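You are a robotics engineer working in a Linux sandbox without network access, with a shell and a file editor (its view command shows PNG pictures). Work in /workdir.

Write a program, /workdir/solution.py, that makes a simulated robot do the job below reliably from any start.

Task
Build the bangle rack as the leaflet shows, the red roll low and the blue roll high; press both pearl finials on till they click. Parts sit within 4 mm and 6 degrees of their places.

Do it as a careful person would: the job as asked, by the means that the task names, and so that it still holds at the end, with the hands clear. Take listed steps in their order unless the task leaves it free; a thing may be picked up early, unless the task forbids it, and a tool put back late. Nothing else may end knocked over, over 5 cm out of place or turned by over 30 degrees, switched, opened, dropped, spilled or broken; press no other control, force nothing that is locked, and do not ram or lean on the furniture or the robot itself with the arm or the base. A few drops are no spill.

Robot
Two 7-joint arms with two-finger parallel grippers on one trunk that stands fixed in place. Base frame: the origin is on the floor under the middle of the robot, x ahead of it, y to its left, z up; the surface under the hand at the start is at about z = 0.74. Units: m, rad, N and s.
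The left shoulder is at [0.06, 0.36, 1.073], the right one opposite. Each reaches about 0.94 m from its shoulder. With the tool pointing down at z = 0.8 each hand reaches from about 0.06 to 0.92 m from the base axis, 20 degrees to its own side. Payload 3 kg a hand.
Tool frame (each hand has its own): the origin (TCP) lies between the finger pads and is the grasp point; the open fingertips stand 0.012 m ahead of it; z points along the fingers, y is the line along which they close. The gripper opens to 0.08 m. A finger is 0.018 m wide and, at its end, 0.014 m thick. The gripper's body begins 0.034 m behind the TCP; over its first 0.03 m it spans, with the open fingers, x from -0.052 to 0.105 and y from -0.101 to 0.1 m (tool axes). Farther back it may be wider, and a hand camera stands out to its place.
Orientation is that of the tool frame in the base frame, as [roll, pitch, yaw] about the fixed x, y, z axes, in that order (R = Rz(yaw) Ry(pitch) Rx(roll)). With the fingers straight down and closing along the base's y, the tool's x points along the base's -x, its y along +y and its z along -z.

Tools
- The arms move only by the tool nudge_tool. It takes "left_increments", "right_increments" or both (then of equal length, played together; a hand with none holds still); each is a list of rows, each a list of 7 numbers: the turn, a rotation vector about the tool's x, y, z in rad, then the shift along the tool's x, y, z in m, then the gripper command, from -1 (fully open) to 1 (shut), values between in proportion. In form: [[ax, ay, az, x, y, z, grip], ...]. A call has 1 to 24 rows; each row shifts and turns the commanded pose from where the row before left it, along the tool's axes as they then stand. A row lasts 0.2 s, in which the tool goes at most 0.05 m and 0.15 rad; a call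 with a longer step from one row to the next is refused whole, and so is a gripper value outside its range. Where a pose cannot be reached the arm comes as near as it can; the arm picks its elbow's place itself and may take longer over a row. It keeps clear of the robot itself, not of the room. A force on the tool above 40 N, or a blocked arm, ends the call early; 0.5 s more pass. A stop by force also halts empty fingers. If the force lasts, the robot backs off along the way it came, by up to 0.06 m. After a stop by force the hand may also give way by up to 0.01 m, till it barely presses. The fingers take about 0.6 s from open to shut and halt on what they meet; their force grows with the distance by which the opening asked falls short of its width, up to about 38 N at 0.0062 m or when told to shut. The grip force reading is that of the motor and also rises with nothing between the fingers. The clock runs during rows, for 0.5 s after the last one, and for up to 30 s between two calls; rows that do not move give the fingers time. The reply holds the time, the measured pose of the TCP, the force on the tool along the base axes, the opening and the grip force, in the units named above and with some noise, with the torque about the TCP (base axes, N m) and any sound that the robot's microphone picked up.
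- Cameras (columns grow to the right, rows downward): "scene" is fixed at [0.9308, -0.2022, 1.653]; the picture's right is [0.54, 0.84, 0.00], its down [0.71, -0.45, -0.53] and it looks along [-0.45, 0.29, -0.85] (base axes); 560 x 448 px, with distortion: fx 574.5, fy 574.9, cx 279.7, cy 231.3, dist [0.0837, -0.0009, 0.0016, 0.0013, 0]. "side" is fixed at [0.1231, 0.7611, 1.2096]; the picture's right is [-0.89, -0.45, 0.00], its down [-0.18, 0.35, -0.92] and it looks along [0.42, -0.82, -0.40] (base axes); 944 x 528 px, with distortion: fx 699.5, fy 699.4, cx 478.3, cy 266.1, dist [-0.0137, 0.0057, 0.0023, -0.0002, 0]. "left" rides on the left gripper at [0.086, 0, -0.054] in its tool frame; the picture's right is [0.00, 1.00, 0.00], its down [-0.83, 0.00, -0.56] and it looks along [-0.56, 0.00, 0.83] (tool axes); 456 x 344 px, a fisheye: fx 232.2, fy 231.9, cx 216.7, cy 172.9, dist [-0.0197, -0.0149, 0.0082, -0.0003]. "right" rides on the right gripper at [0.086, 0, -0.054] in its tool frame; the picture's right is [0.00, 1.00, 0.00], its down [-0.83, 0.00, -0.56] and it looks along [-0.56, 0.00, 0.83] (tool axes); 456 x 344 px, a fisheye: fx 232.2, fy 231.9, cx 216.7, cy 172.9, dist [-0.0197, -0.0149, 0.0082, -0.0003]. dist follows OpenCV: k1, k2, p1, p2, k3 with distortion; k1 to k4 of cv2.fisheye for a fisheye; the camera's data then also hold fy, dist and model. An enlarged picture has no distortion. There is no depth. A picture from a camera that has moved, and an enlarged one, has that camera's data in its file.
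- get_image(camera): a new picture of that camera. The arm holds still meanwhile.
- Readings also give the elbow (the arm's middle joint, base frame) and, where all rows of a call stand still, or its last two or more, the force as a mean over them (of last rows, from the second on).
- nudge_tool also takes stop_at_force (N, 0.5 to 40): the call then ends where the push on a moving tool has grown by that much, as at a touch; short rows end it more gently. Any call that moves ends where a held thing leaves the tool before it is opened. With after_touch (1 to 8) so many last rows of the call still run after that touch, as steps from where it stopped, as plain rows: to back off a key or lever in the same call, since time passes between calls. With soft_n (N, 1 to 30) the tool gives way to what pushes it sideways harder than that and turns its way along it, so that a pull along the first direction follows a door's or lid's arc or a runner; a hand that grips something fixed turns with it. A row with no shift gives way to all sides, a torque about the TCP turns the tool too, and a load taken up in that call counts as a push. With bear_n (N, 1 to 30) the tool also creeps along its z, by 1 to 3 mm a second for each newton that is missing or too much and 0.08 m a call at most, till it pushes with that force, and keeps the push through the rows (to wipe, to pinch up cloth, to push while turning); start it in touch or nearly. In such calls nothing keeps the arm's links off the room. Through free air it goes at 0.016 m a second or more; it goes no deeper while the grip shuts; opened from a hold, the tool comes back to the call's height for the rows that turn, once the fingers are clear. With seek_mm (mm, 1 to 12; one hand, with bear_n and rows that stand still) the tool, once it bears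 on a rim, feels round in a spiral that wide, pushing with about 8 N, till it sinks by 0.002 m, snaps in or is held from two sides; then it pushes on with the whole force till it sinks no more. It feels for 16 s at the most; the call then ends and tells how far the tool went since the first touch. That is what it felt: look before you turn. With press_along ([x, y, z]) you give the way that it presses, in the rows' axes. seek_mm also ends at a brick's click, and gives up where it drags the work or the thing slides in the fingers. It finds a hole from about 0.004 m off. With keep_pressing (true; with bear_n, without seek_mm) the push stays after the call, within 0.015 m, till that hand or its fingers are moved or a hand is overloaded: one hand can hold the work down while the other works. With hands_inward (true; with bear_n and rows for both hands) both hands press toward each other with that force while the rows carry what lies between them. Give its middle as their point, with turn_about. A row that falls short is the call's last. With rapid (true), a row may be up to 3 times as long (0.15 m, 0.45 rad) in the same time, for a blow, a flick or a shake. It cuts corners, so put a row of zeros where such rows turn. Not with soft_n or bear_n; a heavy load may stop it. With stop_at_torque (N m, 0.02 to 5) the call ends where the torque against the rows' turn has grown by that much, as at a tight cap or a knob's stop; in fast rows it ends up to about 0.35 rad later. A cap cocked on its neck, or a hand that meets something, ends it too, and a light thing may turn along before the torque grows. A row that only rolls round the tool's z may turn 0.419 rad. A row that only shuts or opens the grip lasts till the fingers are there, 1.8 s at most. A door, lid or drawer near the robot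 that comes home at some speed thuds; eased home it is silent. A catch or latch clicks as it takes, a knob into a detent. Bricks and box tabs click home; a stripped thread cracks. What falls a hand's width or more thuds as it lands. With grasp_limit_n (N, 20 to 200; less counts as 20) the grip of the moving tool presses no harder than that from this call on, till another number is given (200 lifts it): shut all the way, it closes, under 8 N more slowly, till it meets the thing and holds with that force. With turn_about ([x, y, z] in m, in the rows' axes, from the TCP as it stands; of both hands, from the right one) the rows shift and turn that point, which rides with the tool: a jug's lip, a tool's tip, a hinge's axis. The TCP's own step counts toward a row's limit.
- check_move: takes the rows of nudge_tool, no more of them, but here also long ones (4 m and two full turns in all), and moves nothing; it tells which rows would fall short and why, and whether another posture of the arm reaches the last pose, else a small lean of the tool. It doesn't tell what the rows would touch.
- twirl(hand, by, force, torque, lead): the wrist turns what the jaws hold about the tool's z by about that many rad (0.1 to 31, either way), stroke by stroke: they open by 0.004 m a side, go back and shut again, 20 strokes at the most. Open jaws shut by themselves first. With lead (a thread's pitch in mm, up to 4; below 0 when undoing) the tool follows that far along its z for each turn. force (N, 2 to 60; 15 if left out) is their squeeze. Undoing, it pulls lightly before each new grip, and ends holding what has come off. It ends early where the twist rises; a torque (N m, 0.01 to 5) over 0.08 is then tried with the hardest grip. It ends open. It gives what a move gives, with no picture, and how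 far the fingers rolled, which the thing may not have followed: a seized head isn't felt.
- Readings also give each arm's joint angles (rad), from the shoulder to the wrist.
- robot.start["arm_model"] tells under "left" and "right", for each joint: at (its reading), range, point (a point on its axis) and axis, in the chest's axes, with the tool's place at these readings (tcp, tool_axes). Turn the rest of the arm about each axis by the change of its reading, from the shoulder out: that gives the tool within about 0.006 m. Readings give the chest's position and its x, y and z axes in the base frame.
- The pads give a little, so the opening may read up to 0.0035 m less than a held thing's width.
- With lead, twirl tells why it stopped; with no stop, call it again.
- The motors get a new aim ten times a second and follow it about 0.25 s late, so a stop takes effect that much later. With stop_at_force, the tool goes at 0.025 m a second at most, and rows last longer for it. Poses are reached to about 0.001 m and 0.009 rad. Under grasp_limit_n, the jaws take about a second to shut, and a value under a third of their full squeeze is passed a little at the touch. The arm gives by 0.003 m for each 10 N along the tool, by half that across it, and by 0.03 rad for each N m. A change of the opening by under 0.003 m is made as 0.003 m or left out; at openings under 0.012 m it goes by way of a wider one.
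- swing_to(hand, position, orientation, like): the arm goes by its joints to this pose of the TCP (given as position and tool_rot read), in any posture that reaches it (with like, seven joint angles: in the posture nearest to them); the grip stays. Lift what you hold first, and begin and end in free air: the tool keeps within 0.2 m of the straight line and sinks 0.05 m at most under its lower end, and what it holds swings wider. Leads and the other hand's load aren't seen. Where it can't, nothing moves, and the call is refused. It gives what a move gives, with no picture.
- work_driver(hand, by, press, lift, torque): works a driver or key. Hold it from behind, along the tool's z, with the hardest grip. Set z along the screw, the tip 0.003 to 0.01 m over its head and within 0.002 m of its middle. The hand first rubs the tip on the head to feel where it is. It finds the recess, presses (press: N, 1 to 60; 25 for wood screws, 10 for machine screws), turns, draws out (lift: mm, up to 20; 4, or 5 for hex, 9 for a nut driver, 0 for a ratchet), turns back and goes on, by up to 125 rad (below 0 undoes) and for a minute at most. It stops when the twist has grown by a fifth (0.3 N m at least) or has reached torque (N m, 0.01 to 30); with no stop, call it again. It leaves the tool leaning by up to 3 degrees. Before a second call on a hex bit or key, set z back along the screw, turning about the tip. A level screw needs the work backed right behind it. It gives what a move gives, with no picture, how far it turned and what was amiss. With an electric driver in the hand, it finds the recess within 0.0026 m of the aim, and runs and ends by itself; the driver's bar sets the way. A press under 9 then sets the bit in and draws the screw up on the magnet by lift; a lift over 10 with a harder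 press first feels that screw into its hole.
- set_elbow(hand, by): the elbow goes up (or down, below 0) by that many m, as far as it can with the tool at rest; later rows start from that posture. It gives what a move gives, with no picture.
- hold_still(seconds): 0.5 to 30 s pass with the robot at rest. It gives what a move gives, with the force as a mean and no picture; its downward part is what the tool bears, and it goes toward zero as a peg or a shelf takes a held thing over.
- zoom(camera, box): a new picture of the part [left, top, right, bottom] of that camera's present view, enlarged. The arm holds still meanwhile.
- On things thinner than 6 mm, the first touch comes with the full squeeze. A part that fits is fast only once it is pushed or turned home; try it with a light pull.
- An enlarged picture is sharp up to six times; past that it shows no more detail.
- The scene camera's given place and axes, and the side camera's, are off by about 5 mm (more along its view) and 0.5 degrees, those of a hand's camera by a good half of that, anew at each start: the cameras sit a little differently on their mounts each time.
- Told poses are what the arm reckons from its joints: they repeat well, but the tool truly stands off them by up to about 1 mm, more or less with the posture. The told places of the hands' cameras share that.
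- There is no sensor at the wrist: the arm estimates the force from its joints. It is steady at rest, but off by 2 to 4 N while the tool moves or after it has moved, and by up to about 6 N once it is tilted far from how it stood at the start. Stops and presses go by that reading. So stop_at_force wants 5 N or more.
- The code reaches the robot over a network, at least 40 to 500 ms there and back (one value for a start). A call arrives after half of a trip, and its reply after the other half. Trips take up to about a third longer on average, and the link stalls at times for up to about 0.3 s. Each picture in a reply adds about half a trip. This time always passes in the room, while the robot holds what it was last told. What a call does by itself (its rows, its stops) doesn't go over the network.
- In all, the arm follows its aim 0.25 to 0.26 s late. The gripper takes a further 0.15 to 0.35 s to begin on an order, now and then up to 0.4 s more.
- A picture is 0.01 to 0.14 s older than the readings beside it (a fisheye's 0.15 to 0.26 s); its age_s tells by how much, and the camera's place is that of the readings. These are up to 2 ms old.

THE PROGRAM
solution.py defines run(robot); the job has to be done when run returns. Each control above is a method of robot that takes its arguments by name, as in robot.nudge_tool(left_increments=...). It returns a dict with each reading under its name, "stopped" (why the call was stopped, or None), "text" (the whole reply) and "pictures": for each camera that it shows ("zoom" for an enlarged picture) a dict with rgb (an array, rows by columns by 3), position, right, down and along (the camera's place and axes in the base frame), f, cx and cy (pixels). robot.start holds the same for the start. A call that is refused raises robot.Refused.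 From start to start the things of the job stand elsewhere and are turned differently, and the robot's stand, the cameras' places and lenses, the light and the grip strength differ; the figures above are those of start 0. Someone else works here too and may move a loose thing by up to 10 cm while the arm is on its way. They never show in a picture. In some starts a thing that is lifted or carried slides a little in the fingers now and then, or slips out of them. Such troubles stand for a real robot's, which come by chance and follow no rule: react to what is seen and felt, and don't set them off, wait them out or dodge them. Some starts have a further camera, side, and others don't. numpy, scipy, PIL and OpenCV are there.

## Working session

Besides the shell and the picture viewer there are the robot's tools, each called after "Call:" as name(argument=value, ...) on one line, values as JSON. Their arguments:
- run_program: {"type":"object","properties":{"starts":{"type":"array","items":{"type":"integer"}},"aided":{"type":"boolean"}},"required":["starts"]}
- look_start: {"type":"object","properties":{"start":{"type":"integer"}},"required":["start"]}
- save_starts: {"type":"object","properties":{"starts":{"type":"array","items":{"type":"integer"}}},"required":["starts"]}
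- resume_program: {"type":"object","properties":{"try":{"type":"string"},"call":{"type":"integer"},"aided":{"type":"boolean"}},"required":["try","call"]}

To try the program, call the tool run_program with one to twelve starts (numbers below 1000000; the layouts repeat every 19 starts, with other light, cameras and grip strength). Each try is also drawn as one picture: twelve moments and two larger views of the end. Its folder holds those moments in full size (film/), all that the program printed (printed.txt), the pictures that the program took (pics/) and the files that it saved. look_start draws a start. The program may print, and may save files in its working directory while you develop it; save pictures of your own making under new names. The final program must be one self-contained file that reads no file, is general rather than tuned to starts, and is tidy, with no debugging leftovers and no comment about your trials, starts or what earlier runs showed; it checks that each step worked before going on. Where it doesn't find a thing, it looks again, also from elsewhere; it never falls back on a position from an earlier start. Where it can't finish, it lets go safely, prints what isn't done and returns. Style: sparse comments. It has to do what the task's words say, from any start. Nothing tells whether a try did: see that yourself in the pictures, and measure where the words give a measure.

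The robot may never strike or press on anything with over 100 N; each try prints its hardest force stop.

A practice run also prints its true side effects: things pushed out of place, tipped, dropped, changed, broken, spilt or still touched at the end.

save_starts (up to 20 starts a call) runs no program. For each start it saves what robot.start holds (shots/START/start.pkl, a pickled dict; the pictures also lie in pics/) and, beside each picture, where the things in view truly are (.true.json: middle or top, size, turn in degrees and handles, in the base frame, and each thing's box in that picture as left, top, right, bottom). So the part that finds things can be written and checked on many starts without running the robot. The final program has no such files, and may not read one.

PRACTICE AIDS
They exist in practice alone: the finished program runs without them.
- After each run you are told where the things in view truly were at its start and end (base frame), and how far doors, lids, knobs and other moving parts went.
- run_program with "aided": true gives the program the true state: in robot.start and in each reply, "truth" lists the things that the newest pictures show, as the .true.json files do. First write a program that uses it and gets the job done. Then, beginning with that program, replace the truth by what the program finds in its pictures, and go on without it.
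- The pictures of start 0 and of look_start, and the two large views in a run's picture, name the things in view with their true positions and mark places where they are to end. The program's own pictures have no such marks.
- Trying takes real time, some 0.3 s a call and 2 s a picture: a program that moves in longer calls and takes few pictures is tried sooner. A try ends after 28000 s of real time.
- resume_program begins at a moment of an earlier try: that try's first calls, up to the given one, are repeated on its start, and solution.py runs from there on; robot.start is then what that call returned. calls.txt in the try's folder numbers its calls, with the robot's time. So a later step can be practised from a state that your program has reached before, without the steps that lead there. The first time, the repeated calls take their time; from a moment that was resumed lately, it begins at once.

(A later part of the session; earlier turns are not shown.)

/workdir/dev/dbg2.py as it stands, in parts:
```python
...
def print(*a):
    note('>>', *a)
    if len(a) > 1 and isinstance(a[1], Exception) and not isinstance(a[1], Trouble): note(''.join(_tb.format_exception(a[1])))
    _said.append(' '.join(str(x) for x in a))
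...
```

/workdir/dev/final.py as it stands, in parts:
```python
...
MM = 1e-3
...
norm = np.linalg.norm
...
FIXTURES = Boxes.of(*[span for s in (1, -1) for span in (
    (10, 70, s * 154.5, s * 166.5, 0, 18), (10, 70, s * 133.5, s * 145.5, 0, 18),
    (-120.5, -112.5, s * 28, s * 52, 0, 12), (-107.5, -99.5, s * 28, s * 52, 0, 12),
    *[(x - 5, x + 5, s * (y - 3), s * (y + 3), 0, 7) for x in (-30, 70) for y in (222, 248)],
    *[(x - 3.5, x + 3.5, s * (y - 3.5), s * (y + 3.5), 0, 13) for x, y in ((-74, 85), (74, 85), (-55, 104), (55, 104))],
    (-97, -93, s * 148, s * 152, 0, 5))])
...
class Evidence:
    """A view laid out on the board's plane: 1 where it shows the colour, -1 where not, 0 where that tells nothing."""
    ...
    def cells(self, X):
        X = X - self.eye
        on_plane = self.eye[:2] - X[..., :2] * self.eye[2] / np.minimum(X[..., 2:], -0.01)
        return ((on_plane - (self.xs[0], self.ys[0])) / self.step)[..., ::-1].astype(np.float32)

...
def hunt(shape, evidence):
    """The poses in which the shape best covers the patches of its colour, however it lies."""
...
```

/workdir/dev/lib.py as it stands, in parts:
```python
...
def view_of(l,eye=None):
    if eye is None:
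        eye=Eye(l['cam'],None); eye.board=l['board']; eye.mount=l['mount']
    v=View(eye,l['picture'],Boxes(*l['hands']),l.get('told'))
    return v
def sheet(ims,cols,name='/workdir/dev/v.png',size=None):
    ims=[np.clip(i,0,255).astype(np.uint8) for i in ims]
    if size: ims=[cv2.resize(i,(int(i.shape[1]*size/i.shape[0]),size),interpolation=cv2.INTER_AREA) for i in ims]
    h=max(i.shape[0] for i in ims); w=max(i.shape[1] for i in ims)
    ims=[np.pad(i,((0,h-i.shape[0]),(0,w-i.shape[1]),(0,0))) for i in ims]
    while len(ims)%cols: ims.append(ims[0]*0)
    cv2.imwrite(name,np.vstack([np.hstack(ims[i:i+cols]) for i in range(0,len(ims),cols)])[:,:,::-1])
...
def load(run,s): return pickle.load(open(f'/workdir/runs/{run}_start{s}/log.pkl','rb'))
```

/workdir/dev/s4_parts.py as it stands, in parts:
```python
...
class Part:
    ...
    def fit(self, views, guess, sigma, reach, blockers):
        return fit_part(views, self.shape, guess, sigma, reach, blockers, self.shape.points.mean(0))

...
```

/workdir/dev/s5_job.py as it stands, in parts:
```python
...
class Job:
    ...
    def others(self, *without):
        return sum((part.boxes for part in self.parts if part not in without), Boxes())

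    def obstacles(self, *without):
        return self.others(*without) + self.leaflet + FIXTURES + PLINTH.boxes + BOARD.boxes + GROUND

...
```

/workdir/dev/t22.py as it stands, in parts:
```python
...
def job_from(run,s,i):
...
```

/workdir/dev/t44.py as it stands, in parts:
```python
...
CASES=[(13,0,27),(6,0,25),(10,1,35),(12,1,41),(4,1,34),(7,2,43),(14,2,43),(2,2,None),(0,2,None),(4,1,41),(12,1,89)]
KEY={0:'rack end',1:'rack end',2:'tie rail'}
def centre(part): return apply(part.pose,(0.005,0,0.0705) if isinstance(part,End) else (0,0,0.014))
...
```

```bash
cd /workdir/dev; sed -n 1,350p s5_job.py
```

```text
# ---------------------------------------------------------------- planning

def way_out(hands):
    """Poses on the hand's way to and from these: back along the fingers, and straight up."""
    steps = [(0, 0.012), (0, APPROACH), (0.003, 0), (0.04, APPROACH), (0.1, APPROACH)]
    return [raised(hands, up) @ pose((0, 0, -back)) for up, back in steps + [(up, 0) for up in np.arange(0.02, HIGH, 0.04)]]


def room_costs(hands, openings, obstacles):
    """A cost for how tight it is for the open hand to get to each pose and away; inf where it can't."""
    costs = np.full(len(hands), np.inf)
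    for opening in set(openings):
        body, i = gripper(opening), np.flatnonzero(openings == opening)
        i = i[body.clearance(hands[i], obstacles, 2 * MM) > -0.6 * MM]
        gap = body.clearance(way_out(hands[i]), obstacles, 5 * MM).min(0)
        costs[i] = np.where(gap > 0.3 * MM, 3 * np.clip(1 - gap / (4 * MM), 0, 1) ** 1.5, np.inf)
    return costs


def tight_grasps(middle, obstacles, opening=0.024):
    """Grasps on a finial in a narrow place: for each yaw, the one with the most room that a random search finds."""
    random, span = np.random.default_rng(1), np.array([PI / 24, 0.2, 0.75, 5 * MM, 2.5 * MM])
    grasps = []
    for yaw in YAWS:
        best = np.zeros(5)
        for spread in (1, 0.5, 0.25, 0.1):
            tries = np.clip(best + spread * span * random.uniform(-1, 1, (50, 5)), -span, span)
            tries[0] = best
            hands = np.array([hand_pose(middle, yaw + t[0], t[1:3]) @ pose((t[3], 0, t[4] - 7.5 * MM)) for t in tries])
            ways = [hands, hands @ pose((0, 0, -0.012)), raised(hands, 0.02), raised(hands, 0.1)]
            gaps = gripper(opening).clearance(ways, obstacles, 3 * MM).min(0)
            costs = 0.5 + np.abs(tries) @ [0, 3, 1, 150, 0] - 100 * tries[:, 4]
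            k = np.argmin(costs - 1500 * gaps)
            best = tries[k]
        grasps.append((costs[k], hands[k], opening))
    return grasps


def way_round(a, b):
    """Places to pass with a finial, so that it would not fall into the rack."""
    front = [np.array([-0.125, y]) for y in (0.14 * np.sign(a[1]), 0.14 * np.sign(b[1]))]
    beside = [np.array([b[0], 0.15 * np.sign(b[1])])] if b[2] > 0.1 else []
    for vias in (beside, front[1:] + beside, front + beside):
        corners = np.array([a[:2], *vias, beside[0] if beside else b[:2]])
        line = np.concatenate([np.linspace(p, q, 20) for p, q in zip(corners, corners[1:])])
        if not (np.abs(line) < (0.075, 0.105)).all(1).any():
            return vias
    return beside


class Plan:
    def __init__(self, cost, arm, hand, opening, goal):
        self.cost, self.arm, self.hand, self.opening, self.goal = cost, arm, hand, opening, goal


def strain(arm, hand):
    """A cost for how awkward a pose is for the arm; inf where it is out of reach or too near the other arm."""
    q = arm.posture(hand)
    above = None if q is None else arm.posture(raised(hand, max(0.06, HIGH - hand[2, 3])))
    if above is None:
        return np.inf
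    other = next(other for other in arm.rig.arms if other is not arm)
    apart = min(norm(arm.chain.spine(joints)[:, None] - other.spine_at_rest, axis=2).min() for joints in (q, above))
    if apart < 0.245:
        return np.inf
    return (0.6 * max(0, arm.twist(hand) - 1.7) + 2 * max(0, 1.0 - q[3]) + max(0, 0.4 - q[5])
            + 6 * max(0, 0.33 - apart) + 2 * max(0, -hand[1, 3] * arm.side))


def open_grasps(part, grasps, obstacles):
    """Those of the (cost, hand's pose, opening) grasps that have room."""
    if not grasps:
        return []
    costs, hands, openings = [np.array(column) for column in zip(*grasps)]
    costs, widths = costs + room_costs(hands, openings, obstacles), part.width_in(hands)
    for width in set(widths):
        i = np.flatnonzero((widths == width) & np.isfinite(costs))
        costs[i] += np.where(gripper(width).clearance(hands[i], obstacles, 2 * MM) > -0.6 * MM, 0, np.inf)
    for failed in part.failed_grasps:
        costs += 1.5 * (np.abs(hands - failed)[:, :3].max(1) < [0.3, 0.3, 0.3, 0.008]).all(1)
    return [grasp for grasp in zip(costs, hands, openings) if np.isfinite(grasp[0])]


def best_plan(arms, part, grasps, goals, obstacles):
    """The best way to move the part with one of the grasps to one of the (cost, pose) goals, or None."""
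    if not (grasps and goals):
        return None
    costs, hands, openings = [np.array(column) for column in zip(*grasps)]
    extras, goals = [np.array(column) for column in zip(*goals)]
    moves = goals @ inv(part.pose)
    puts = moves[None] @ hands[:, None]
    turns = np.arccos(np.clip((np.trace(moves, axis1=1, axis2=2) - 2) / 2, -1, 1))
    totals = costs[:, None] + extras + 0.5 * tilt_of(puts) + 0.15 * turns + norm(goals[:, :3, 3] - part.middle, axis=1)
    releases = part.width_in(hands) + part.play
    i, j = np.nonzero((tilt_of(puts) < part.most_tilt) & (gripper(releases.min()).lowest(puts) > TABLE - 0.6 * MM))
    order = np.argsort(totals[i, j])[:6000]
    best, bound, strains = None, np.inf, {}

    def known_strain(arm, T):
        key = arm.name, tuple(np.round(T[:3] * [8, 8, 8, 100]).ravel())
        if key not in strains:
            strains[key] = strain(arm, T)
        return strains[key]

    for first in range(0, len(order), 150):
        a, b = i[order[first:first + 150]], j[order[first:first + 150]]
        if totals[a[0], b[0]] >= bound:
            break
        for total, g, k in zip(totals[a, b] + room_costs(puts[a, b], releases[a], obstacles), a, b):
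            for arm in arms:
                if total < bound and total + known_strain(arm, hands[g]) < bound:
                    cost = total + known_strain(arm, hands[g]) + known_strain(arm, puts[g, k])
                    if cost < bound:
                        best, bound = Plan(cost, arm, hands[g], openings[g], goals[k]), cost - 0.05
    return best


# ---------------------------------------------------------------- the job

class Job:
    def __init__(self, robot):
        self.rig = Rig(robot)
        self.arms = self.rig.arms
        self.ends = [End('left end', 1), End('right end', -1)]
        self.rail = Rail('tie rail')
        self.rolls = [BangleRoll('red'), BangleRoll('blue')]
        self.finials = [Finial(), Finial()]
        self.parts = self.ends + [self.rail] + self.rolls + self.finials
        self.leaflet = LEAFLET.at(placed(0.17, 0, TABLE))
        self.held, self.grip, self.overviews = None, None, []

    def others(self, *without):
        return sum((part.boxes for part in self.parts if part not in without), Boxes())

    def obstacles(self, *without):
        return self.others(*without) + self.leaflet + FIXTURES + PLINTH.boxes + BOARD.boxes + GROUND

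    # moving

    def use(self, arm):
        for other in self.arms:
            if other is not arm:
                other.park()
        return arm

    def free_way(self, arm, start, targets, body, obstacles, margin):
        poses = arm.path(start, targets, 0.012, 0.1)
        return body.clearance(poses, obstacles, margin * 1.01).min() >= margin

    def travel(self, arm, T):
        """The empty hand goes to a pose that is open from above."""
        self.use(arm)
        way = arm.coordinates(T) - arm.coordinates(arm.goal)
        short = norm(way[:2]) < 0.22 and abs(way[3]) < 1.2
        if short and self.free_way(arm, arm.goal, [T], gripper(arm.width), self.obstacles(), 0.012):
            return arm.go(T)
        arm.rise()
        above = raised(T, max(0, HIGH - T[2, 3]))
        arm.swing(above)
        if above[2, 3] > T[2, 3]:
            arm.go(T)

    def carry(self, arm, part, T, vias):
        """The held part goes to a pose, no higher than it needs to with room for a slide in the fingers."""
        load = part.shape.boxes.at(inv(arm.tool) @ part.pose)
        body, obstacles = gripper(arm.width) + load, self.obstacles(part)
        at, poses = arm.goal, []
        for xy, lowest in [(xy, at[2, 3]) for xy in vias] + [(T[:2, 3], max(at[2, 3], T[2, 3]))]:
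            to = pose((*(xy - T[:2, 3]), 0)) @ T
            lowest = max(lowest, at[2, 3])
            for z in np.arange(lowest, lowest + 0.3, 0.01):
                a, b = raised(at, z - at[2, 3]), raised(to, z - to[2, 3])
                if all(self.free_way(arm, raised(a, -sag), [raised(b, -sag)], boxes, obstacles, 4 * MM)
                       for boxes, sag in ((load, SAG), (body, 0))) and \
                        body.clearance([raised(b, up) for up in (0.03, 0.06, 0.1, 0.14)], obstacles).min() > 4 * MM:
                    break
            poses += [a, b]
            at = b
        arm.go(*poses, T, step=0.025, turn=0.12)

    # looking

    def find_board(self):
        for arm in self.arms:
            arm.eye.board = placed(0, 0, BOARD_HEIGHT)
            arm.park()
        scene = self.rig.scene
        scene.board = placed(0, 0, BOARD_HEIGHT)
        view = self.rig.picture(scene)
        score, T = match_board(view, np.arange(0.3, 0.8, 0.004), np.arange(-0.3, 0.3, 0.004), np.radians(np.arange(-40, 41, 4)))
        if score < 0.5:
            raise Trouble('the work board is not in sight')
        for eye in [scene] + [arm.eye for arm in self.arms]:
            eye.board = eye.board @ T

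    def go_to_look(self, arm, T):
        try:
            if self.use(arm).width < 0.075:
                arm.rise()
                arm.jaws(0.08)
            self.travel(arm, T)
        except OutOfReach:
            return False
        return True

    def overview(self, p, points=None):
        """A picture from high over a place, by the arm on that side; a wide one unless points are given."""
        ways = (1.45, -0.3), (1.3, -0.3), (1.3, -1.0), (1.15, -0.5), (1.0, -0.5), (1.45, -2.0)
        for arm, (elevation, yaw) in product(sorted(self.arms, key=lambda arm: -arm.side * p[1]), ways):
            T = arm.viewpoint(np.array([p[0], p[1], 0]), yaw * arm.side, elevation, 0.33)
            T = raised(T, max(0, HIGH - T[2, 3]))
            if strain(arm, T) < 1 and self.go_to_look(arm, T):
                return arm.look(points)
        return None

    def calibrate(self, arm):
        self.use(arm).calibrate()
        views = [self.overview((x, y * arm.side)) for x, y in ((0.04, 0.07), (-0.03, 0.3))]
        self.overviews += [view for view in views if view]

    def survey(self):
        views = self.overviews
        for end in self.ends:
            end.pose = end.homes[0]
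        for part in self.parts[:3]:
            self.spot(part, views)
        score, T = find_leaflet(views, self.others())
        if score > 0.08:
            self.leaflet = LEAFLET.at(T)
        for part in self.parts:
            if part.pose is None:
                self.search(part, views)

    def make_out(self, part, views, guesses, least):
        clutter = self.others(part) + FIXTURES
        alike = self.leaflet + clutter if isinstance(part, End) else self.leaflet
        return part.make_out(views, guesses, self.obstacles(part), clutter, alike, least)

    def spot(self, part, views):
        """A first pose for a part from wide pictures."""
        part.pose = None
        if not isinstance(part, Finial):
            return self.make_out(part, views, part.goals[:1] + part.homes, 0.35 if part in self.rolls else 0.5)
        for p in likely_spots(views, self.obstacles(part))[:4]:
            part.pose = pose(p)
            if self.study(part):
                return True
        part.pose = None
        return False

    def search(self, part, views=()):
        """Looks for a part in the given pictures, then from over its last place and over all the table."""
        part.lose()
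        if views and self.spot(part, views):
            return
        places = [(x, y) for x, side in ((0.1, 0.0), (-0.12, 0.12), (0.1, 0.22), (-0.05, 0.38), (0.15, 0.42))
                  for y in {side, -side}]
        for p in [part.last[:2]] + sorted(places, key=lambda p: norm(p - part.last[:2])):
            view = self.overview(p)
            if view and self.spot(part, [view]):
                return
        raise Trouble('the %s is not to be found' % part.name)

    def viewpoints(self, part, rays):
        """(arm, pose, ray) for clear looks at the part from a new side, the best first."""
        obstacles, blockers, body = self.obstacles(), self.obstacles(part), gripper(0.08)
        points, middle, options = part.points[::max(1, len(part.points) // 40)], part.middle, []
        elevations = part.view_elevations[min(len(rays), len(part.view_elevations) - 1)]
        for arm, yaw, (rank, elevation) in product(self.arms, YAWS, enumerate(elevations)):
            T = arm.viewpoint(middle, yaw, elevation, part.view_distance)
            eye = arm.camera_at(T)[:3, 3]
            ray = unit(middle - eye)
            apart = min([norm(ray - other) for other in rays], default=2)
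            hidden = blockers.hide(points + (eye - points) * 0.015, eye).mean()
            if apart > 0.3 and hidden < 0.4:
                cost = (3 * hidden + 0.5 * rank + part.view_cost(ray) + 2 * max(0, 0.85 - apart) + 0.5 * arm.parked
                        + 0.1 * arm.twist(T) + 0.5 * norm(T[:3, 3] - arm.goal[:3, 3]) + 4 * max(0, -arm.side * T[1, 3]))
                options += [(cost + 0.3 * abs(aside), arm, yaw, elevation, aside, ray) for aside in (0, 0.6, -0.6)]
        for _, arm, yaw, elevation, aside, ray in sorted(options, key=lambda o: o[0]):
            T = arm.viewpoint(middle, yaw, elevation, part.view_distance, aside)
            column = [raised(T, up) for up in np.arange(0, max(0.01, HIGH - T[2, 3]), 0.04)]
            if body.clearance(column, obstacles).min() > 0.015 and max(strain(arm, T), strain(arm, column[-1])) < 0.7:
                yield arm, T, ray

    def close_look(self, part, rays):
        for arm, T, ray in islice(self.viewpoints(part, rays), 0, 24, 8):
            if self.go_to_look(arm, T):
                rays.append(ray)
                return arm.look(part.middle + (part.points - part.middle) * 1.1, 44)
        return None

    def study(self, part):
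        """Close looks from several sides, till two agree; tells whether the part is there."""
        if isinstance(part, Finial):
            return self.study_finial(part)
        views, rays = [], []
        while len(views) < 4:
            view, before = self.close_look(part, rays), part.pose
            if view is None:
                break
            views.append(view)
            if not self.make_out(part, views[-2:], [before], 0.5):
                return False
            if len(views) > 1 and part.off([before]) < 8 * MM:
                break
        return bool(views)

    def study_finial(self, part):
        """Finds its middle and the way its hole faces; from above, only a standing one is plain and round."""
        sightings, rays, blockers = [], [], self.obstacles(part)
        part.hunch = np.zeros(3)
        while len(rays) < 5:
            view = self.close_look(part, rays)
            if view is None:
                break
            middle = find_ball(view, part.middle, 16 * MM if len(sightings) < 2 else 7 * MM, blockers)
            if middle is None:
                if len(rays) > 2 * len(sightings):
                    return False
                continue
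            sightings.append((view, middle))
            p, miss = meeting(sightings)
            if miss > 3 * MM:
                return False
            part.lay(p)
            if len(sightings) < 2:
                continue
            hole, plainness = find_hole(sightings, blockers)
            part.hunch = hole * (plainness > 0.12)
            if plainness > 0.33:
                part.lay(p, hole)
            from_above = any(unit(view.place - p)[2] > 0.95 for view, _ in sightings)
            if plainness > 1 or plainness < 0.12 and from_above or len(sightings) > 3 and not 0.25 < plainness < 0.6:
                break
        if len(sightings) < 2 or any(f.pose is not None and part.off([f.pose]) < 12 * MM for f in self.finials if f is not part):
            return False
        return part.middle[2] - surface_at(part.middle) > 4 * MM and blockers.distance(part.middle[None])[0] < 14 * MM

    def locate(self, part):
        for _ in range(3):
            if part.pose is not None and self.study(part):
                return
            self.search(part)
        raise Trouble('the %s cannot be made out' % part.name)

    # handling

    def confirm(self, arm, part):
```

```bash
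cd /workdir/dev; sed -n 351,700p s5_job.py
```

```text
        """A last look before the grasp. It is passed over where it has failed once at a place that closer looks upheld."""
        before, middle = part.pose, part.middle
        view = arm.look(middle + (part.points - middle) * 1.1, 60)
        if part.follow(view, self.obstacles(part), 4 * MM) and part.off([before]) < 5 * MM:
            return
        part.pose = before
        if norm(part.missed_at - middle) > 4 * MM:
            part.missed_at = middle
            raise Trouble('the %s is not seen where it lay' % part.name)

    def take(self, part, plan):
        arm, grip, back = plan.arm, inv(part.pose) @ plan.hand, pose((0, 0, -APPROACH))
        part.failed_grasps.append(plan.hand)
        self.travel(arm, raised(plan.hand @ back, 0.015))
        arm.jaws(plan.opening)
        self.confirm(arm, part)
        hand = part.pose @ grip
        arm.go(hand @ back)
        if arm.touch(hand, 7) and norm(arm.tool[:3, 3] - hand[:3, 3]) > 2.5 * MM:
            arm.go(hand @ back)
            raise Trouble('the fingers met something on the way to the %s' % part.name)
        if not (-4.5 * MM < arm.jaws(part.pinch) - part.width_in(hand) < 1.5 * MM and part.held_by(arm)):
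            arm.jaws(plan.opening)
            arm.go(hand @ back)
            raise Trouble('the fingers did not close on the %s' % part.name)
        part.failed_grasps.pop()
        self.held, self.grip = (arm, part), inv(arm.tool) @ part.pose
        self.grip[1, 3] -= (inv(arm.tool) @ hand)[1, 3]
        arm.go(raised(arm.goal, 0.03), step=0.015)
        self.check_hold()

    def check_hold(self):
        """Looks at the held part and brings its pose up to date."""
        arm, part = self.held
        part.pose = arm.tool @ self.grip
        if part.held_by(arm):
            near = part.points[norm(part.points - arm.camera_at(arm.tool)[:3, 3], axis=1) < 0.125]
            view = arm.look(near if len(near) else part.points, 90)
            part.pose = arm.tool @ self.grip
            if part.in_hand(view, arm.tool, self.obstacles(part)):
                self.grip = inv(arm.tool) @ part.pose
        if not part.held_by(arm):
            raise Trouble('the %s slipped out of the fingers' % part.name)

    def bring(self, choices, height):
        """Carries the held part over the best (cost, pose) goal of the first choice that it can, and gives that pose."""
        arm, part = self.held
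        part.pose = arm.tool @ self.grip
        for goals in choices:
            plan = best_plan([arm], part, [(0.0, arm.tool, 0.0)], goals, self.obstacles(part))
            if plan:
                vias = way_round(part.middle, plan.goal[:3, 3]) if isinstance(part, Finial) else []
                self.carry(arm, part, raised(plan.goal @ inv(self.grip), height), vias)
                return plan.goal
        raise Trouble('the %s cannot be put down as it is held' % part.name)

    def let_go(self):
        arm, part = self.held
        part.pose = arm.tool @ self.grip
        self.held = None
        arm.jaws(part.width_in(arm.tool) + part.play)
        arm.go(arm.goal @ pose((0, 0, -APPROACH)), step=0.015)

    def set_down(self):
        """At a resting place, or just over one if the fingers stand out too far, or else on the table as it is held."""
        arm, part = self.held
        places = self.free(part, part.resting_places())
        lowest = min(gripper(0.08).lowest(arm.tool), part.shape.boxes.lowest(part.pose))
        as_held = pose((*-part.middle[:2], MM - lowest)) @ part.pose
        choices = [[(cost, raised(T, up)) for cost, T in places] for up in (0, 3 * MM, 6 * MM)]
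        choices.append(self.free(part, [(0, placed(x, y, TABLE, yaw) @ as_held) for x, y in TABLE_SPOTS for yaw in YAWS]))
        goal = self.bring(choices, 0.005 + (0.005 if isinstance(part, Finial) else SAG))
        part.rests.append(goal)
        self.check_hold()
        arm.touch(raised(goal @ inv(self.grip), -0.002), 5)
        self.let_go()

    def seen_goal(self, goal):
        """The goal as this hand's camera finds it from the parts that make it."""
        arm, part = self.held
        ends = [end for end in self.ends if end.done and not isinstance(part, End)]
        if isinstance(part, Finial):
            ends = [end for end in ends if end.side * goal[1, 3] > 0]
        things = [(END, end.goals[0]) for end in ends] or [(PLINTH, np.eye(4))]
        points = np.concatenate([apply(T, shape.points) for shape, T in things])
        near = points[norm(points - goal[:3, 3], axis=1) < (0.04 if isinstance(part, Finial) else 0.1)]
        view = arm.look(near, 90)
        sigma = [0.0015, 0.0015, 0.0006, 0.003, 0.003, 0.005]
        fit = fit_group([view], things, pose(goal[:3, 3]), sigma, 2 * MM, self.others(*ends))
        self.share = fit.share
        return fit.motion @ goal if fit.share > 0.5 else goal

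    def put_in(self, headroom):
        """Brings the held part to the rack and lowers it into its place, by feel if it keeps landing on the rim."""
        arm, part = self.held
        goal = self.bring([[(0, T) for T in part.goals]], part.entry + headroom)
        for by_feel in (False, False, True, True):
            self.check_hold()
            seen = self.seen_goal(goal)
            hand = seen @ inv(self.grip)
            arm.go(raised(hand, max(arm.goal[2, 3] - hand[2, 3], part.entry + 0.005)), raised(hand, part.entry + 0.005))
            self.rig.settle()
            arm.touch(raised(hand, -0.005), 8)
            if by_feel and isinstance(part, (End, Finial)) and arm.tool[2, 3] > hand[2, 3] + 4 * MM:
                arm.seek(10, 3 * MM)
            self.check_hold()
            if part.middle[2] - apply(seen, part.shape.points)[:, 2].mean() < part.sunk or self.clicked():
                return
            arm.go(raised(arm.tool, 0.012))
        raise Trouble('the %s does not go into its place' % part.name)

    def recover(self):
        """After a trouble: leaves nothing in the fingers and gets the hands up."""
        for arm in self.arms:
            if arm.astray():
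                arm.lose_aim()
        if self.held:
            arm, part = self.held
            part.pose = arm.tool @ self.grip
            if part.held_by(arm):
                try:
                    arm.go(raised(arm.goal, 0.02))
                    self.check_hold()
                    self.set_down()
                except Trouble:
                    if self.held and part.held_by(arm):
                        arm.touch(raised(arm.tool, TABLE - arm.tool[2, 3]), 6)
            if self.held:
                self.held = None
                arm.jaws(arm.width + 0.02)
                part.lose()
        for arm in self.arms:
            arm.rise()

    def free(self, part, places):
        """Those of the (cost, pose) places that no loose part is near; one that was tried before costs more."""
        built = [other for other in self.parts if other.done]
        poses = np.array([T for _, T in places])
        gaps = part.shape.boxes.clearance(poses, self.others(part, *built), 0.07)
        gaps[part.shape.boxes.clearance(poses, self.others(part) + self.leaflet) < -MM] = 0
        costs = np.array([cost for cost, _ in places]) + 20 * (0.07 - gaps)
        for rest in part.rests:
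            costs += 2 * (norm(poses[:, :3, 3] - rest[:3, 3], axis=1) < 0.05) * (np.abs(poses[:, 2, 2] - rest[2, 2]) < 0.01)
        return [(cost, T) for cost, T, gap in zip(costs, poses, gaps) if gap > 0.015]

    def plan(self, part, goals, obstacles):
        grasps = open_grasps(part, part.grasps(), obstacles)
        plan = best_plan(self.arms, part, grasps, goals, obstacles)
        if isinstance(part, Finial) and (plan is None or plan.cost > 2.5 and part.tilt < 0.3):
            grasps += open_grasps(part, tight_grasps(part.middle, obstacles), obstacles)
            plan = best_plan(self.arms, part, grasps, goals, obstacles)
        return plan

    def plan_aside(self, part, built=(), gone=()):
        """The plan to move the part to a free place, now or once some parts are built in or taken away."""
        obstacles = sum((other.shape.boxes.at(other.goals[0]) for other in built), self.obstacles(part, *built, *gone))
        return self.plan(part, self.free(part, part.resting_places()), obstacles)

    def in_the_way(self, part):
        """What has to go for the part to be taken: a loose part, or the last ones of a rack that shuts it in."""
        loose = [other for other in self.parts if other is not part and other.pose is not None and not other.done]
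        built = [other for other in self.parts[4::-1] if other is not part and other.done]
        choices = [[other] for other in loose] + [built[:count + 1] for count in range(len(built))]
        return next((gone for gone in choices if self.plan_aside(part, gone=gone) and self.plan_aside(gone[0])), [])

    def set_aside(self, part, make_room=True):
        plan = self.plan_aside(part)
        if plan is None and make_room:
            for other in self.in_the_way(part):
                self.locate(other)
                self.set_aside(other, False)
                self.locate(other)
            self.locate(part)
            plan = self.plan_aside(part)
        if plan is None:
            raise Trouble('there is no room to take the %s' % part.name)
        part.done = False
        self.take(part, plan)
        self.set_down()

    def free_pegs(self):
        sides = [s for s in (1, -1) if not any(f.done and f.middle[1] * s > 0 for f in self.finials)]
        return [placed(PEG[0], s * SLOT_Y, SEAT + END_TOP + PEARL_FLAT, yaw) for s in sides for yaw in YAWS]

    def plan_build(self, part):
        return self.plan(part, [(0, T) for T in part.goals], self.obstacles(part))

    def clear_ahead(self):
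        """Moves loose parts out of places where the growing rack would shut them in."""
        for part in self.rolls + self.finials:
            steps = [other for other in self.parts[:min(self.parts.index(part), 5)] if not other.done]
            if part.done or not steps:
                continue
            if part.pose is None:
                self.locate(part)

            def cost_after(count):
                plan = self.plan_aside(part, steps[:count])
                return plan.cost if plan else np.inf

            now = cost_after(0)
            if now + 1 < cost_after(len(steps)) and all(now < cost_after(n) + 0.5 for n in range(1, len(steps))):
                self.locate(part)
                self.set_aside(part)
                self.locate(part)

    def build(self, part):
        for _ in range(5):
            if part is not self.next_part():
                return
            self.locate(part)
            if self.sits(part):
                return
            plan = self.plan_build(part)
            if plan is None:
                self.set_aside(part)
                continue
            self.take(part, plan)
            self.put_in(SAG)
            self.let_go()
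        raise Trouble('the %s does not get into its place' % part.name)

    def sits(self, part):
        part.done = part.off(part.goals) < part.slack
        return part.done

    def mount(self, part):
        """Turns a finial till it stands free on its flat, sets it on a peg and presses it till it clicks."""
        part.goals, forces = self.free_pegs(), [34, 25]
        for _ in range(9):
            if part is not self.next_part():
                return
            self.locate(part)
            self.rig.sounds.clear()
            stands = part.tilt < 0.3 and self.obstacles(part).distance(part.middle[None] + [0, 0, 0.004])[0] > 10 * MM
            plan = self.plan_build(part) if stands else None
            if plan:
                self.take(part, plan)
                self.put_in(0.014)
                if not self.clicked():
                    plan.arm.jaws(0)
                    plan.arm.push(raised(plan.arm.goal, -0.012), 24)
                self.let_go()
            elif part.tilt > 0.3 or part.off(part.goals) > part.slack:
                self.set_aside(part)
            elif forces:
                self.press_on(part, forces.pop())
            else:
                print('a finial is pressed on its peg, but no click was heard')
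                break
            if self.clicked():
                break
        else:
            raise Trouble('a finial does not get onto its peg')
        part.pose, part.done = min(part.goals, key=lambda T: part.off([T])), True
        self.rig.sounds.clear()

    def press_on(self, part, force):
        peg = min(part.goals, key=lambda T: part.off([T]))[:3, 3]
        tops = [hand_pose(peg + [0, 0, PEARL_R + TIP], yaw) for yaw in YAWS[::3]]
        arm, top = min(product(self.arms, tops), key=lambda option: strain(*option) + option[0].parked)
        self.travel(arm, raised(top, 0.02))
        arm.jaws(0)
        arm.push(raised(top, -0.014), force)
        arm.go(raised(top, 0.02))

    def clicked(self):
        return any(word in sound for sound in self.rig.sounds for word in ('snap', 'click'))

    def inspect(self):
        """Looks the rack over, more closely where in doubt, and marks the parts that have left their places."""
        view = self.overview((0.03, 0), np.concatenate([part.points for part in self.parts]) * [1.15, 1.15, 1])
        for part in self.parts[2:]:
            before = part.pose
            if not (view and part.follow(view, self.obstacles(part), 3 * MM) and self.sits(part)):
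                part.pose = before
                part.done = self.study(part) and self.sits(part)

    def attempt(self, step, tries):
        for count in range(1, tries + 1):
            try:
                if count > 1:
                    self.recover()
                return step()
            except MISHAPS as trouble:
                print('trouble:', trouble)
        raise Trouble('gave up after %d tries' % tries)

    def next_part(self):
        return next((part for part in self.parts if not part.done), None)

    def complete(self):
        for part in islice(iter(self.next_part, None), 20):
            if isinstance(part, Finial):
                self.attempt(lambda: self.mount(part), 6)
            else:
                self.attempt(self.clear_ahead, 4)
                self.attempt(lambda: self.build(part), 6)

    def run(self):
        self.attempt(self.find_board, 2)
        for arm in self.arms:
            self.attempt(lambda: self.calibrate(arm), 3)
        self.attempt(self.survey, 3)
        self.complete()
        self.attempt(self.inspect, 2)
        self.complete()


def run(robot):
    job = Job(robot)
    for step in [job.run, job.recover] + [arm.park for arm in job.arms]:
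        try:
            step()
        except MISHAPS as trouble:
            print('stopped:', trouble)
    missing = [part.name for part in job.parts if not part.done]
    print('not done: ' + ', '.join(missing) if missing else 'the rack is built')
```

```bash
cd /workdir/dev; cat dbg.py dbg2.py drop.py lib.py ed.py t22.py t44.py t42.py
```

```text
import pickle as _pickle, time as _time
LOG = []
def fmt(T):
    return '%s %s' % (np.round(T[:3, 3] * 1e3, 1), np.round(turn_of(T) * 1e3))
class Spy:
    def __init__(self, robot):
        self._r = robot; self.start = robot.start; self.Refused = robot.Refused; self.n = 0; self.truth = robot.start.get('truth')
    def __getattr__(self, name):
        def f(**k):
            self.n += 1
            if self.n > 1500: raise RuntimeError('too many calls')
            r = getattr(self._r, name)(**k)
            if r.get('truth'): self.truth = r['truth']
            if name not in ('zoom', 'get_image', 'check_move'):
                known = ('t:', 'left_', 'right_', 'chest', 'stops so far', 'left joints allow', 'right joints allow')
                extra = [l for l in r['text'].split('\n') if not l.startswith(known)]
                if extra and not (len(extra) == 1 and 'as much as was asked' in extra[0]): note('   #%d' % self.n, name, [e.replace("the force on the tool changed by as much as was asked; the commanded pose now lies on the row's line, as far along as the tool got", 'TOUCH') for e in extra])
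            return r
        return f
_picture = Rig.picture
def _logged(self, eye, box=None):
    v = _picture(self, eye, box)
    LOG.append(dict(n=getattr(self.robot, 'n', 0), cam=eye.name, picture=v.picture, told=v.told, board=eye.board.copy(), mount=eye.mount.copy(), hands=(v.hands.frames, v.hands.halves),
                    arms={a.name: (a.tool, a.width, a.camera_in_tool, a.eye.board.copy(), a.eye.mount.copy()) for a in self.arms}, truth=getattr(self.robot, 'truth', None)))
    return v
Rig.picture = _logged
def save_log():
    _pickle.dump(LOG, open('log.pkl', 'wb'))
_out = []
def note(*a):
    _out.append(' '.join(str(x) for x in a))
def save_notes():
    open('notes.txt', 'w').write('\n'.join(_out) + '\n')
import traceback as _tb
_J = {}
def _truth_err(part):
    job = _J['job']; tr = job.rig.robot.truth
    if not tr or part.pose is None or 'P' not in _J: return ''
    key = {End: 'rack end', Rail: 'tie rail', BangleRoll: 'bangle roll', Finial: 'pearl finial'}[type(part)]
    c = apply(part.pose, {End: (0.005, 0, 0.0705), Rail: (0, 0, 0.014)}.get(type(part), (0, 0, 0)))
    ts = [(np.array(t['centre']) - _J['P'], t) for t in tr if t['name'] == key]
    if not ts: return 'est %s no truth' % np.round(c * 1e3, 1)
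    p, t = min(ts, key=lambda x: norm(x[0] - c))
    return 'est %s err %s yaw %s tilt %s' % (np.round(c * 1e3, 1), np.round((c - p) * 1e3, 1), t['yaw'], t['tilt'])
def _wrap(cls, name, after):
    f = getattr(cls, name)
    def g(self, *a, **k):
        t0 = _time.process_time()
        r = f(self, *a, **k)
        s = after(self, r, *a)
        dt = _time.process_time() - t0
        if s is not None: note('#%d t%.0f %s %s%s' % (_J['job'].rig.robot.n, _J['job'].rig.state['t'], name, s, ' cpu%.1f' % dt if dt > 1.5 else ''))
        return r
    setattr(cls, name, g)
def _p(part): return '%s L%d sh %.2f %s' % (part.name, len(LOG) - 1, getattr(part, 'share', -1), _truth_err(part)) if 'job' in _J else None
def _plan(p): return None if p is None else '%s c%.2f hand %s w%.3f to %s t%.0f' % (p.arm.name, p.cost, np.round(p.arm.coordinates(p.hand) * [1e3, 1e3, 1e3, 1, 1, 1], 1), p.opening, np.round(p.goal[:2, 3] * 1e3), np.degrees(np.arccos(p.goal[2, 2].clip(-1, 1))))
def _hold(job):
    a, part = job.held
    return '%s tool %s F %s w %.4f grip %s' % (_p(part), np.round(a.tool[:3, 3] * 1e3, 1), a.force, a.width, np.round(job.grip[:3, 3] * 1e3, 1))
_wrap(Job, 'spot', lambda s, r, part, *a: '%s %s' % (r, _p(part)))
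_wrap(Job, 'study', lambda s, r, part: None if isinstance(part, Finial) else '%s %s off %.1f' % (r, _p(part), part.off(part.goals) * 1e3))
_wrap(Job, 'study_finial', lambda s, r, part: '%s %s hole %s' % (r, _p(part), None if part.pose is None else np.round(np.degrees(part.tilt))))
_take = Job.take
def _take2(self, part, plan):
    note('#%d take %s %s' % (self.rig.robot.n, part.name, _plan(plan))); return _take(self, part, plan)
Job.take = _take2
_wrap(Job, 'clear_ahead', lambda s, r: '')
_wrap(Job, 'check_hold', lambda s, r: _hold(s))
_wrap(Arm, 'touch', lambda s, r, *a: '%s tool %s F %s' % (r, np.round(s.tool[:3, 3] * 1e3, 1), s.force))
_wrap(Job, 'seen_goal', lambda s, r, goal: 'L%d sh %.2f shift %s' % (len(LOG) - 1, s.share, np.round((r[:3, 3] - goal[:3, 3]) * 1e3, 1)))
_wrap(Job, 'build', lambda s, r, part: '%s done %s' % (part.name, part.done))
_wrap(Job, 'mount', lambda s, r, part: 'done %s' % part.done)
_wrap(Job, 'in_the_way', lambda s, r, part: str([p.name for p in r]))
_wrap(Job, 'recover', lambda s, r: '')
_wrap(Job, 'inspect', lambda s, r: str([p.done for p in s.parts]))
_wrap(Job, 'confirm', lambda s, r, arm, part: _p(part))
_wrap(Job, 'press_on', lambda s, r, *a: '')
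_wrap(Job, 'bring', lambda s, r, *a: fmt(r))
_wrap(Arm, 'push', lambda s, r, T, f: '%s tool %s F %s' % (r, np.round(s.tool[:3, 3] * 1e3, 1), s.force) if f > 10 else None)
_wrap(Arm, 'calibrate', lambda s, r: '%s sh %.2f board %s' % (s.name, r.share, fmt(pose(-_J.get('P', np.zeros(3))) @ s.eye.board)))
_wrap(Arm, 'seek', lambda s, r, *a: 'tool %s' % np.round(s.tool[:3, 3] * 1e3, 1))
_fh = find_hole
def find_hole(sg, b):
    r = _fh(sg, b); p, miss = meeting(sg)
    note('      hole n%d tilt %.0f dark %.3f h %.1f miss %.1f' % (len(sg), np.degrees(np.arccos(-r[0][2])), r[1], (p[2] - surface_at(p)) * 1e3, miss * 1e3)); return r
_init = Job.__init__
def _init2(self, robot):
    _init(self, robot); _J['job'] = self
    for t in robot.truth or []:
        if t['name'] == 'rack plinth': _J['P'] = np.array(t['centre']) - [0, 0, 0.011]
Job.__init__ = _init2
_pic2 = Rig.picture
def _pic3(self, eye, box=None):
    v = _pic2(self, eye, box)
    job = _J['job']
    LOG[-1].update(parts=[(p.name, None if p.pose is None else p.pose.copy()) for p in job.parts], P=_J.get('P'), fixed=(job.obstacles(*job.parts).frames, job.obstacles(*job.parts).halves), leaflet=(job.leaflet.frames, job.leaflet.halves), done=[p.done for p in job.parts], held=job.held and job.parts.index(job.held[1]), grip=getattr(job, 'grip', None))
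    note_elbow(self)
    return v
Rig.picture = _pic3
def note_elbow(rig):
    for a in rig.arms:
        e = a.read('elbow')
        if abs(e[1]) > 0.53: note('ELBOW', a.name, e, a.read('joint angles'))
_print = print
_said = []
def print(*a):
    note('>>', *a)
    if len(a) > 1 and isinstance(a[1], Exception) and not isinstance(a[1], Trouble): note(''.join(_tb.format_exception(a[1])))
    _said.append(' '.join(str(x) for x in a))
_run = run
def run(robot):
    np.set_printoptions(suppress=True, linewidth=200)
    try: _run(Spy(robot))
    except Exception: note(_tb.format_exc()); _print(_tb.format_exc()[-500:])
    finally:
        save_notes(); save_log()
        _print(' | '.join(s[:70] for s in _said if not s.startswith('done'))[-400:])
_carry = Job.carry
def _carry2(self, arm, part, T, vias):
    if 'drops' not in _J:
        rng = np.random.default_rng(int(abs(self.rig.robot.start['left_position'][0] * 1e4 + self.rig.robot.start['right_position'][1] * 1e5)) + SEED)
        _J['drops'] = {int(rng.choice(g)): rng.uniform(0.45, 1.0) for g in GROUPS}
    k = self.parts.index(part)
    if k in _J['drops'] and abs(T[1, 3]) < 0.12 and abs(T[0, 3]) < 0.1:
        f = _J['drops'].pop(k)
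        go = arm.go
        def partial(*targets, **o):
            poses = arm.path(arm.goal, targets, 0.025, 0.12)
            arm.go = go
            go(*poses[:max(1, int(round(len(poses) * f)))], **o)
            hold = arm.squeeze
            arm.jaws(arm.width + 0.005); self.rig.settle(); arm.jaws((1 - hold) * 0.04)
            raise Trouble('FORCED DROP %s f%.2f at %s' % (part.name, f, np.round(arm.tool[:3, 3] * 1e3)))
        arm.go = partial
    return _carry(self, arm, part, T, vias)
Job.carry = _carry2
import pickle,json,time,glob,sys
for _f in ['/workdir/dev/'+n+'.py' for n in 's1_geom s2_see s2b_find s3_arm s4_parts s5_job'.split()]: exec(compile(open(_f).read(),_f,'exec'))
np.set_printoptions(suppress=True,linewidth=200)
def fmt(T): return '%s %s' % (np.round(T[:3, 3] * 1e3, 1), np.round(turn_of(T) * 1e3))
def log_of(run): return pickle.load(open(glob.glob(f'/workdir/runs/{run}*/log.pkl')[0],'rb'))
def view_of(l,eye=None):
    if eye is None:
        eye=Eye(l['cam'],None); eye.board=l['board']; eye.mount=l['mount']
    v=View(eye,l['picture'],Boxes(*l['hands']),l.get('told'))
    return v
def sheet(ims,cols,name='/workdir/dev/v.png',size=None):
    ims=[np.clip(i,0,255).astype(np.uint8) for i in ims]
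    if size: ims=[cv2.resize(i,(int(i.shape[1]*size/i.shape[0]),size),interpolation=cv2.INTER_AREA) for i in ims]
    h=max(i.shape[0] for i in ims); w=max(i.shape[1] for i in ims)
    ims=[np.pad(i,((0,h-i.shape[0]),(0,w-i.shape[1]),(0,0))) for i in ims]
    while len(ims)%cols: ims.append(ims[0]*0)
    cv2.imwrite(name,np.vstack([np.hstack(ims[i:i+cols]) for i in range(0,len(ims),cols)])[:,:,::-1])
def draw(v,items,up=1):
    im=cv2.resize(v.rgb.astype(np.uint8),None,fx=up,fy=up,interpolation=cv2.INTER_CUBIC)
    for sh,T in items:
        eye=apply(inv(T),v.place); P=sh.outline(eye)[0]; P=P[sh.visible(eye)]
        for q in v.project(apply(T,P)):
            if abs(q).max()<3000: cv2.circle(im,tuple(np.round(((q+0.5)*up-0.5)*16).astype(int)),16,(0,255,0),-1,cv2.LINE_AA,4)
    return im
class FakeRobot:
    def __init__(s,n): s.start=pickle.load(open(f'/workdir/shots/{n}/start.pkl','rb'))
def truth_of(n): return json.load(open(glob.glob(f'/workdir/shots/{n}/**/*scene.true.json',recursive=True)[0]))
def load(run,s): return pickle.load(open(f'/workdir/runs/{run}_start{s}/log.pkl','rb'))
def sub(f,a,b,n=1):
    s=open(f).read(); assert s.count(a)>=1,(f,a); open(f,'w').write(s.replace(a,b) if n==0 else s.replace(a,b,n))
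def between(f,a,b,new):
    s=open(f).read(); i=s.index(a); j=s.index(b,i) if b else len(s); open(f,'w').write(s[:i]+new+s[j:])
from lib import *
def job_from(run,s,i):
    L=load(run,s); l=L[i]
    job=Job(FakeRobot(s%19))
    for a in job.arms:
        tool,w,cit,board,mount=l['arms'][a.name]; a.eye.board=board; a.eye.mount=mount
        T=board@tool; job.rig.state[a.name+'_position']=T[:3,3]; job.rig.state[a.name+'_tool_rot']=Rotation.from_matrix(T[:3,:3]).as_euler('xyz'); job.rig.state[a.name+'_width']=w; a.lose_aim()
    for p,(n,T) in zip(job.parts,l['parts']): p.pose=T
    job.leaflet=Boxes(*l['leaflet']) if 'leaflet' in l else Boxes(l['fixed'][0][-2:],l['fixed'][1][-2:])
    for p,d in zip(job.parts,l.get('done',[])): p.done=d
    if l['held'] is not None: job.held=(job.arms[l['cam']=='right'],job.parts[l['held']]); job.grip=l['grip']
    return job,L
if __name__=='__main__':
    job,L=job_from('016',6,126)
    arm,part=job.held
    print(strain(arm,arm.tool),len(job.resting_places(part)),part.tilt, room_costs(np.array([arm.tool]),0.03,job.obstacles(part)))
    p=best_plan([arm], part, [(0.0, arm.tool, part.opening)], job.resting_places(part), job.obstacles(part)); print(p and fmt(p.goal))
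# fallen plates: make_out from consecutive wide views
from t22 import *
CASES=[(13,0,27),(6,0,25),(10,1,35),(12,1,41),(4,1,34),(7,2,43),(14,2,43),(2,2,None),(0,2,None),(4,1,41),(12,1,89)]
KEY={0:'rack end',1:'rack end',2:'tie rail'}
def centre(part): return apply(part.pose,(0.005,0,0.0705) if isinstance(part,End) else (0,0,0.014))
def case(s,k,i0,count):
    L=load('021',s)
    if i0 is None: i0=next(i for i,l in enumerate(L) if i>20 and l['parts'][k][1] is None)
    job,_=job_from('021',s,i0); part=job.parts[k]; job.held=None
    W=[l for l in L[i0:i0+16] if l['picture'].get('model')=='fisheye'][:5]
    ts=[np.array(t['centre'])-L[i0]['P'] for l in W for t in l['truth'] if t['name']==KEY[k]]
    if k<2 and job.parts[1-k].pose is not None: ts=[t for t in ts if norm(t-centre(job.parts[1-k]))>0.01]
    true=ts[0]; part.last=true+[0.01,0.02,0.03]; out=[]
    for a in range(max(1,len(W)-count+1)):
        t0=time.time(); ok=job.spot(part,[view_of(l) for l in W[a:a+count]])
        out.append('%.0fmm/%.2f'%(norm(centre(part)-true)*1e3,part.share) if ok else '-')
    print(s,part.name,np.round(true*1e3),len(W),' '.join(out),'%.1fs'%(time.time()-t0),flush=True)
if __name__=='__main__':
    for c in CASES: case(*c,int(sys.argv[1]))
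# RUN start:index ... -> pictures with the program's estimates
from lib import *
SH={'end':END,'rail':RAIL,'roll':ROLL,'finial':PEARL}
ims=[]
for a in sys.argv[2:]:
    s,ii=a.split(':'); L=load(sys.argv[1],s)
    for i in ii.split(','):
        l=L[int(i)]; v=view_of(l)
        im=draw(v,[(SH[n.split()[-1]],T) for n,T in l['parts'] if T is not None and n!='finial'][:3],1)
        h,w=im.shape[:2]; k=min(400/w,330/h); im=cv2.resize(im,None,fx=k,fy=k,interpolation=cv2.INTER_AREA)
        cv2.putText(im,'%s:%s'%(s,i),(2,14),0,0.5,(255,0,0),2); ims.append(im)
sheet(ims,4)
```

```bash
cd /workdir/dev; cat > t45.py <<'E'
from t44 import *
def dbg(s,k,i0,count):
    L=load('021',s)
    job,_=job_from('021',s,i0); part=job.parts[k]; job.held=None
    W=[l for l in L[i0:i0+16] if l['picture'].get('model')=='fisheye'][:count]
    ts=[(np.array(t['centre'])-L[i0]['P'],t) for l in W for t in l['truth'] if t['name']==KEY[k]]
    if k<2 and job.parts[1-k].pose is not None: ts=[t for t in ts if norm(t[0]-centre(job.parts[1-k]))>0.01]
    true=ts[0][0]; part.pose=None; part.last=true
    print(s,np.round(true*1e3),ts[0][1])
    views=[view_of(l) for l in W]
    clutter = job.others(part) + FIXTURES
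    alike = job.leaflet + clutter
    ev=[Evidence(v,part.colour,clutter,alike) for v in views]
    found=hunt(part.shape,ev)
    for T in found:
        f=part.fit(views,T,part.loose_sigma,4*MM,job.obstacles(part))
        part.pose=T; a=norm(centre(part)-true); part.pose=f.pose
        print('  %.0f -> %.0f share %.2f count %d'%(a*1e3,norm(centre(part)-true)*1e3,f.share,f.count))
    ims=[]
    for v,e in zip(views,ev):
        ims.append(cv2.resize(v.rgb,(400,300)))
    for v,e in zip(views,ev):
        c=e.cells(true)[::-1].astype(int)
        ims.append(cv2.resize(np.repeat((e.image[c[0]-75:c[0]+75,c[1]-100:c[1]+100][::-1,::-1,None]+1)*127,3,2),(400,300)))
    return ims
ims=[]
for c in CASES[:2]: ims+=dbg(*c,3)
sheet(ims,3)
E
python3 t45.py
```

```text
13 [ 94. 137.  72.] {'name': 'rack end', 'centre': [0.682, 0.077, 0.824], 'size': [0.008, 0.13, 0.141], 'yaw': -94.0, 'tilt': 25, 'foot_top_z': [0.736, 0.913]}
  5 -> 2 share 0.57 count 654
  42 -> 40 share 0.26 count 581
  17 -> 13 share 0.38 count 646
  9 -> 11 share 0.36 count 640
  19 -> 16 share 0.27 count 598
  6 -> 3 share 0.43 count 651
  6 -> 3 share 0.42 count 651
  27 -> 22 share 0.32 count 657
6 [ 26. 112.  70.] {'name': 'rack end', 'centre': [0.614, 0.152, 0.822], 'size': [0.008, 0.13, 0.141], 'yaw': -90.0, 'tilt': 0, 'foot_top_z': [0.752, 0.893]}
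  11 -> 7 share 0.29 count 724
  10 -> 8 share 0.30 count 688
  9 -> 8 share 0.29 count 688
  13 -> 15 share 0.35 count 650
  14 -> 15 share 0.33 count 649
  15 -> 14 share 0.32 count 718
  14 -> 14 share 0.31 count 718
  28 -> 27 share 0.32 count 606
```

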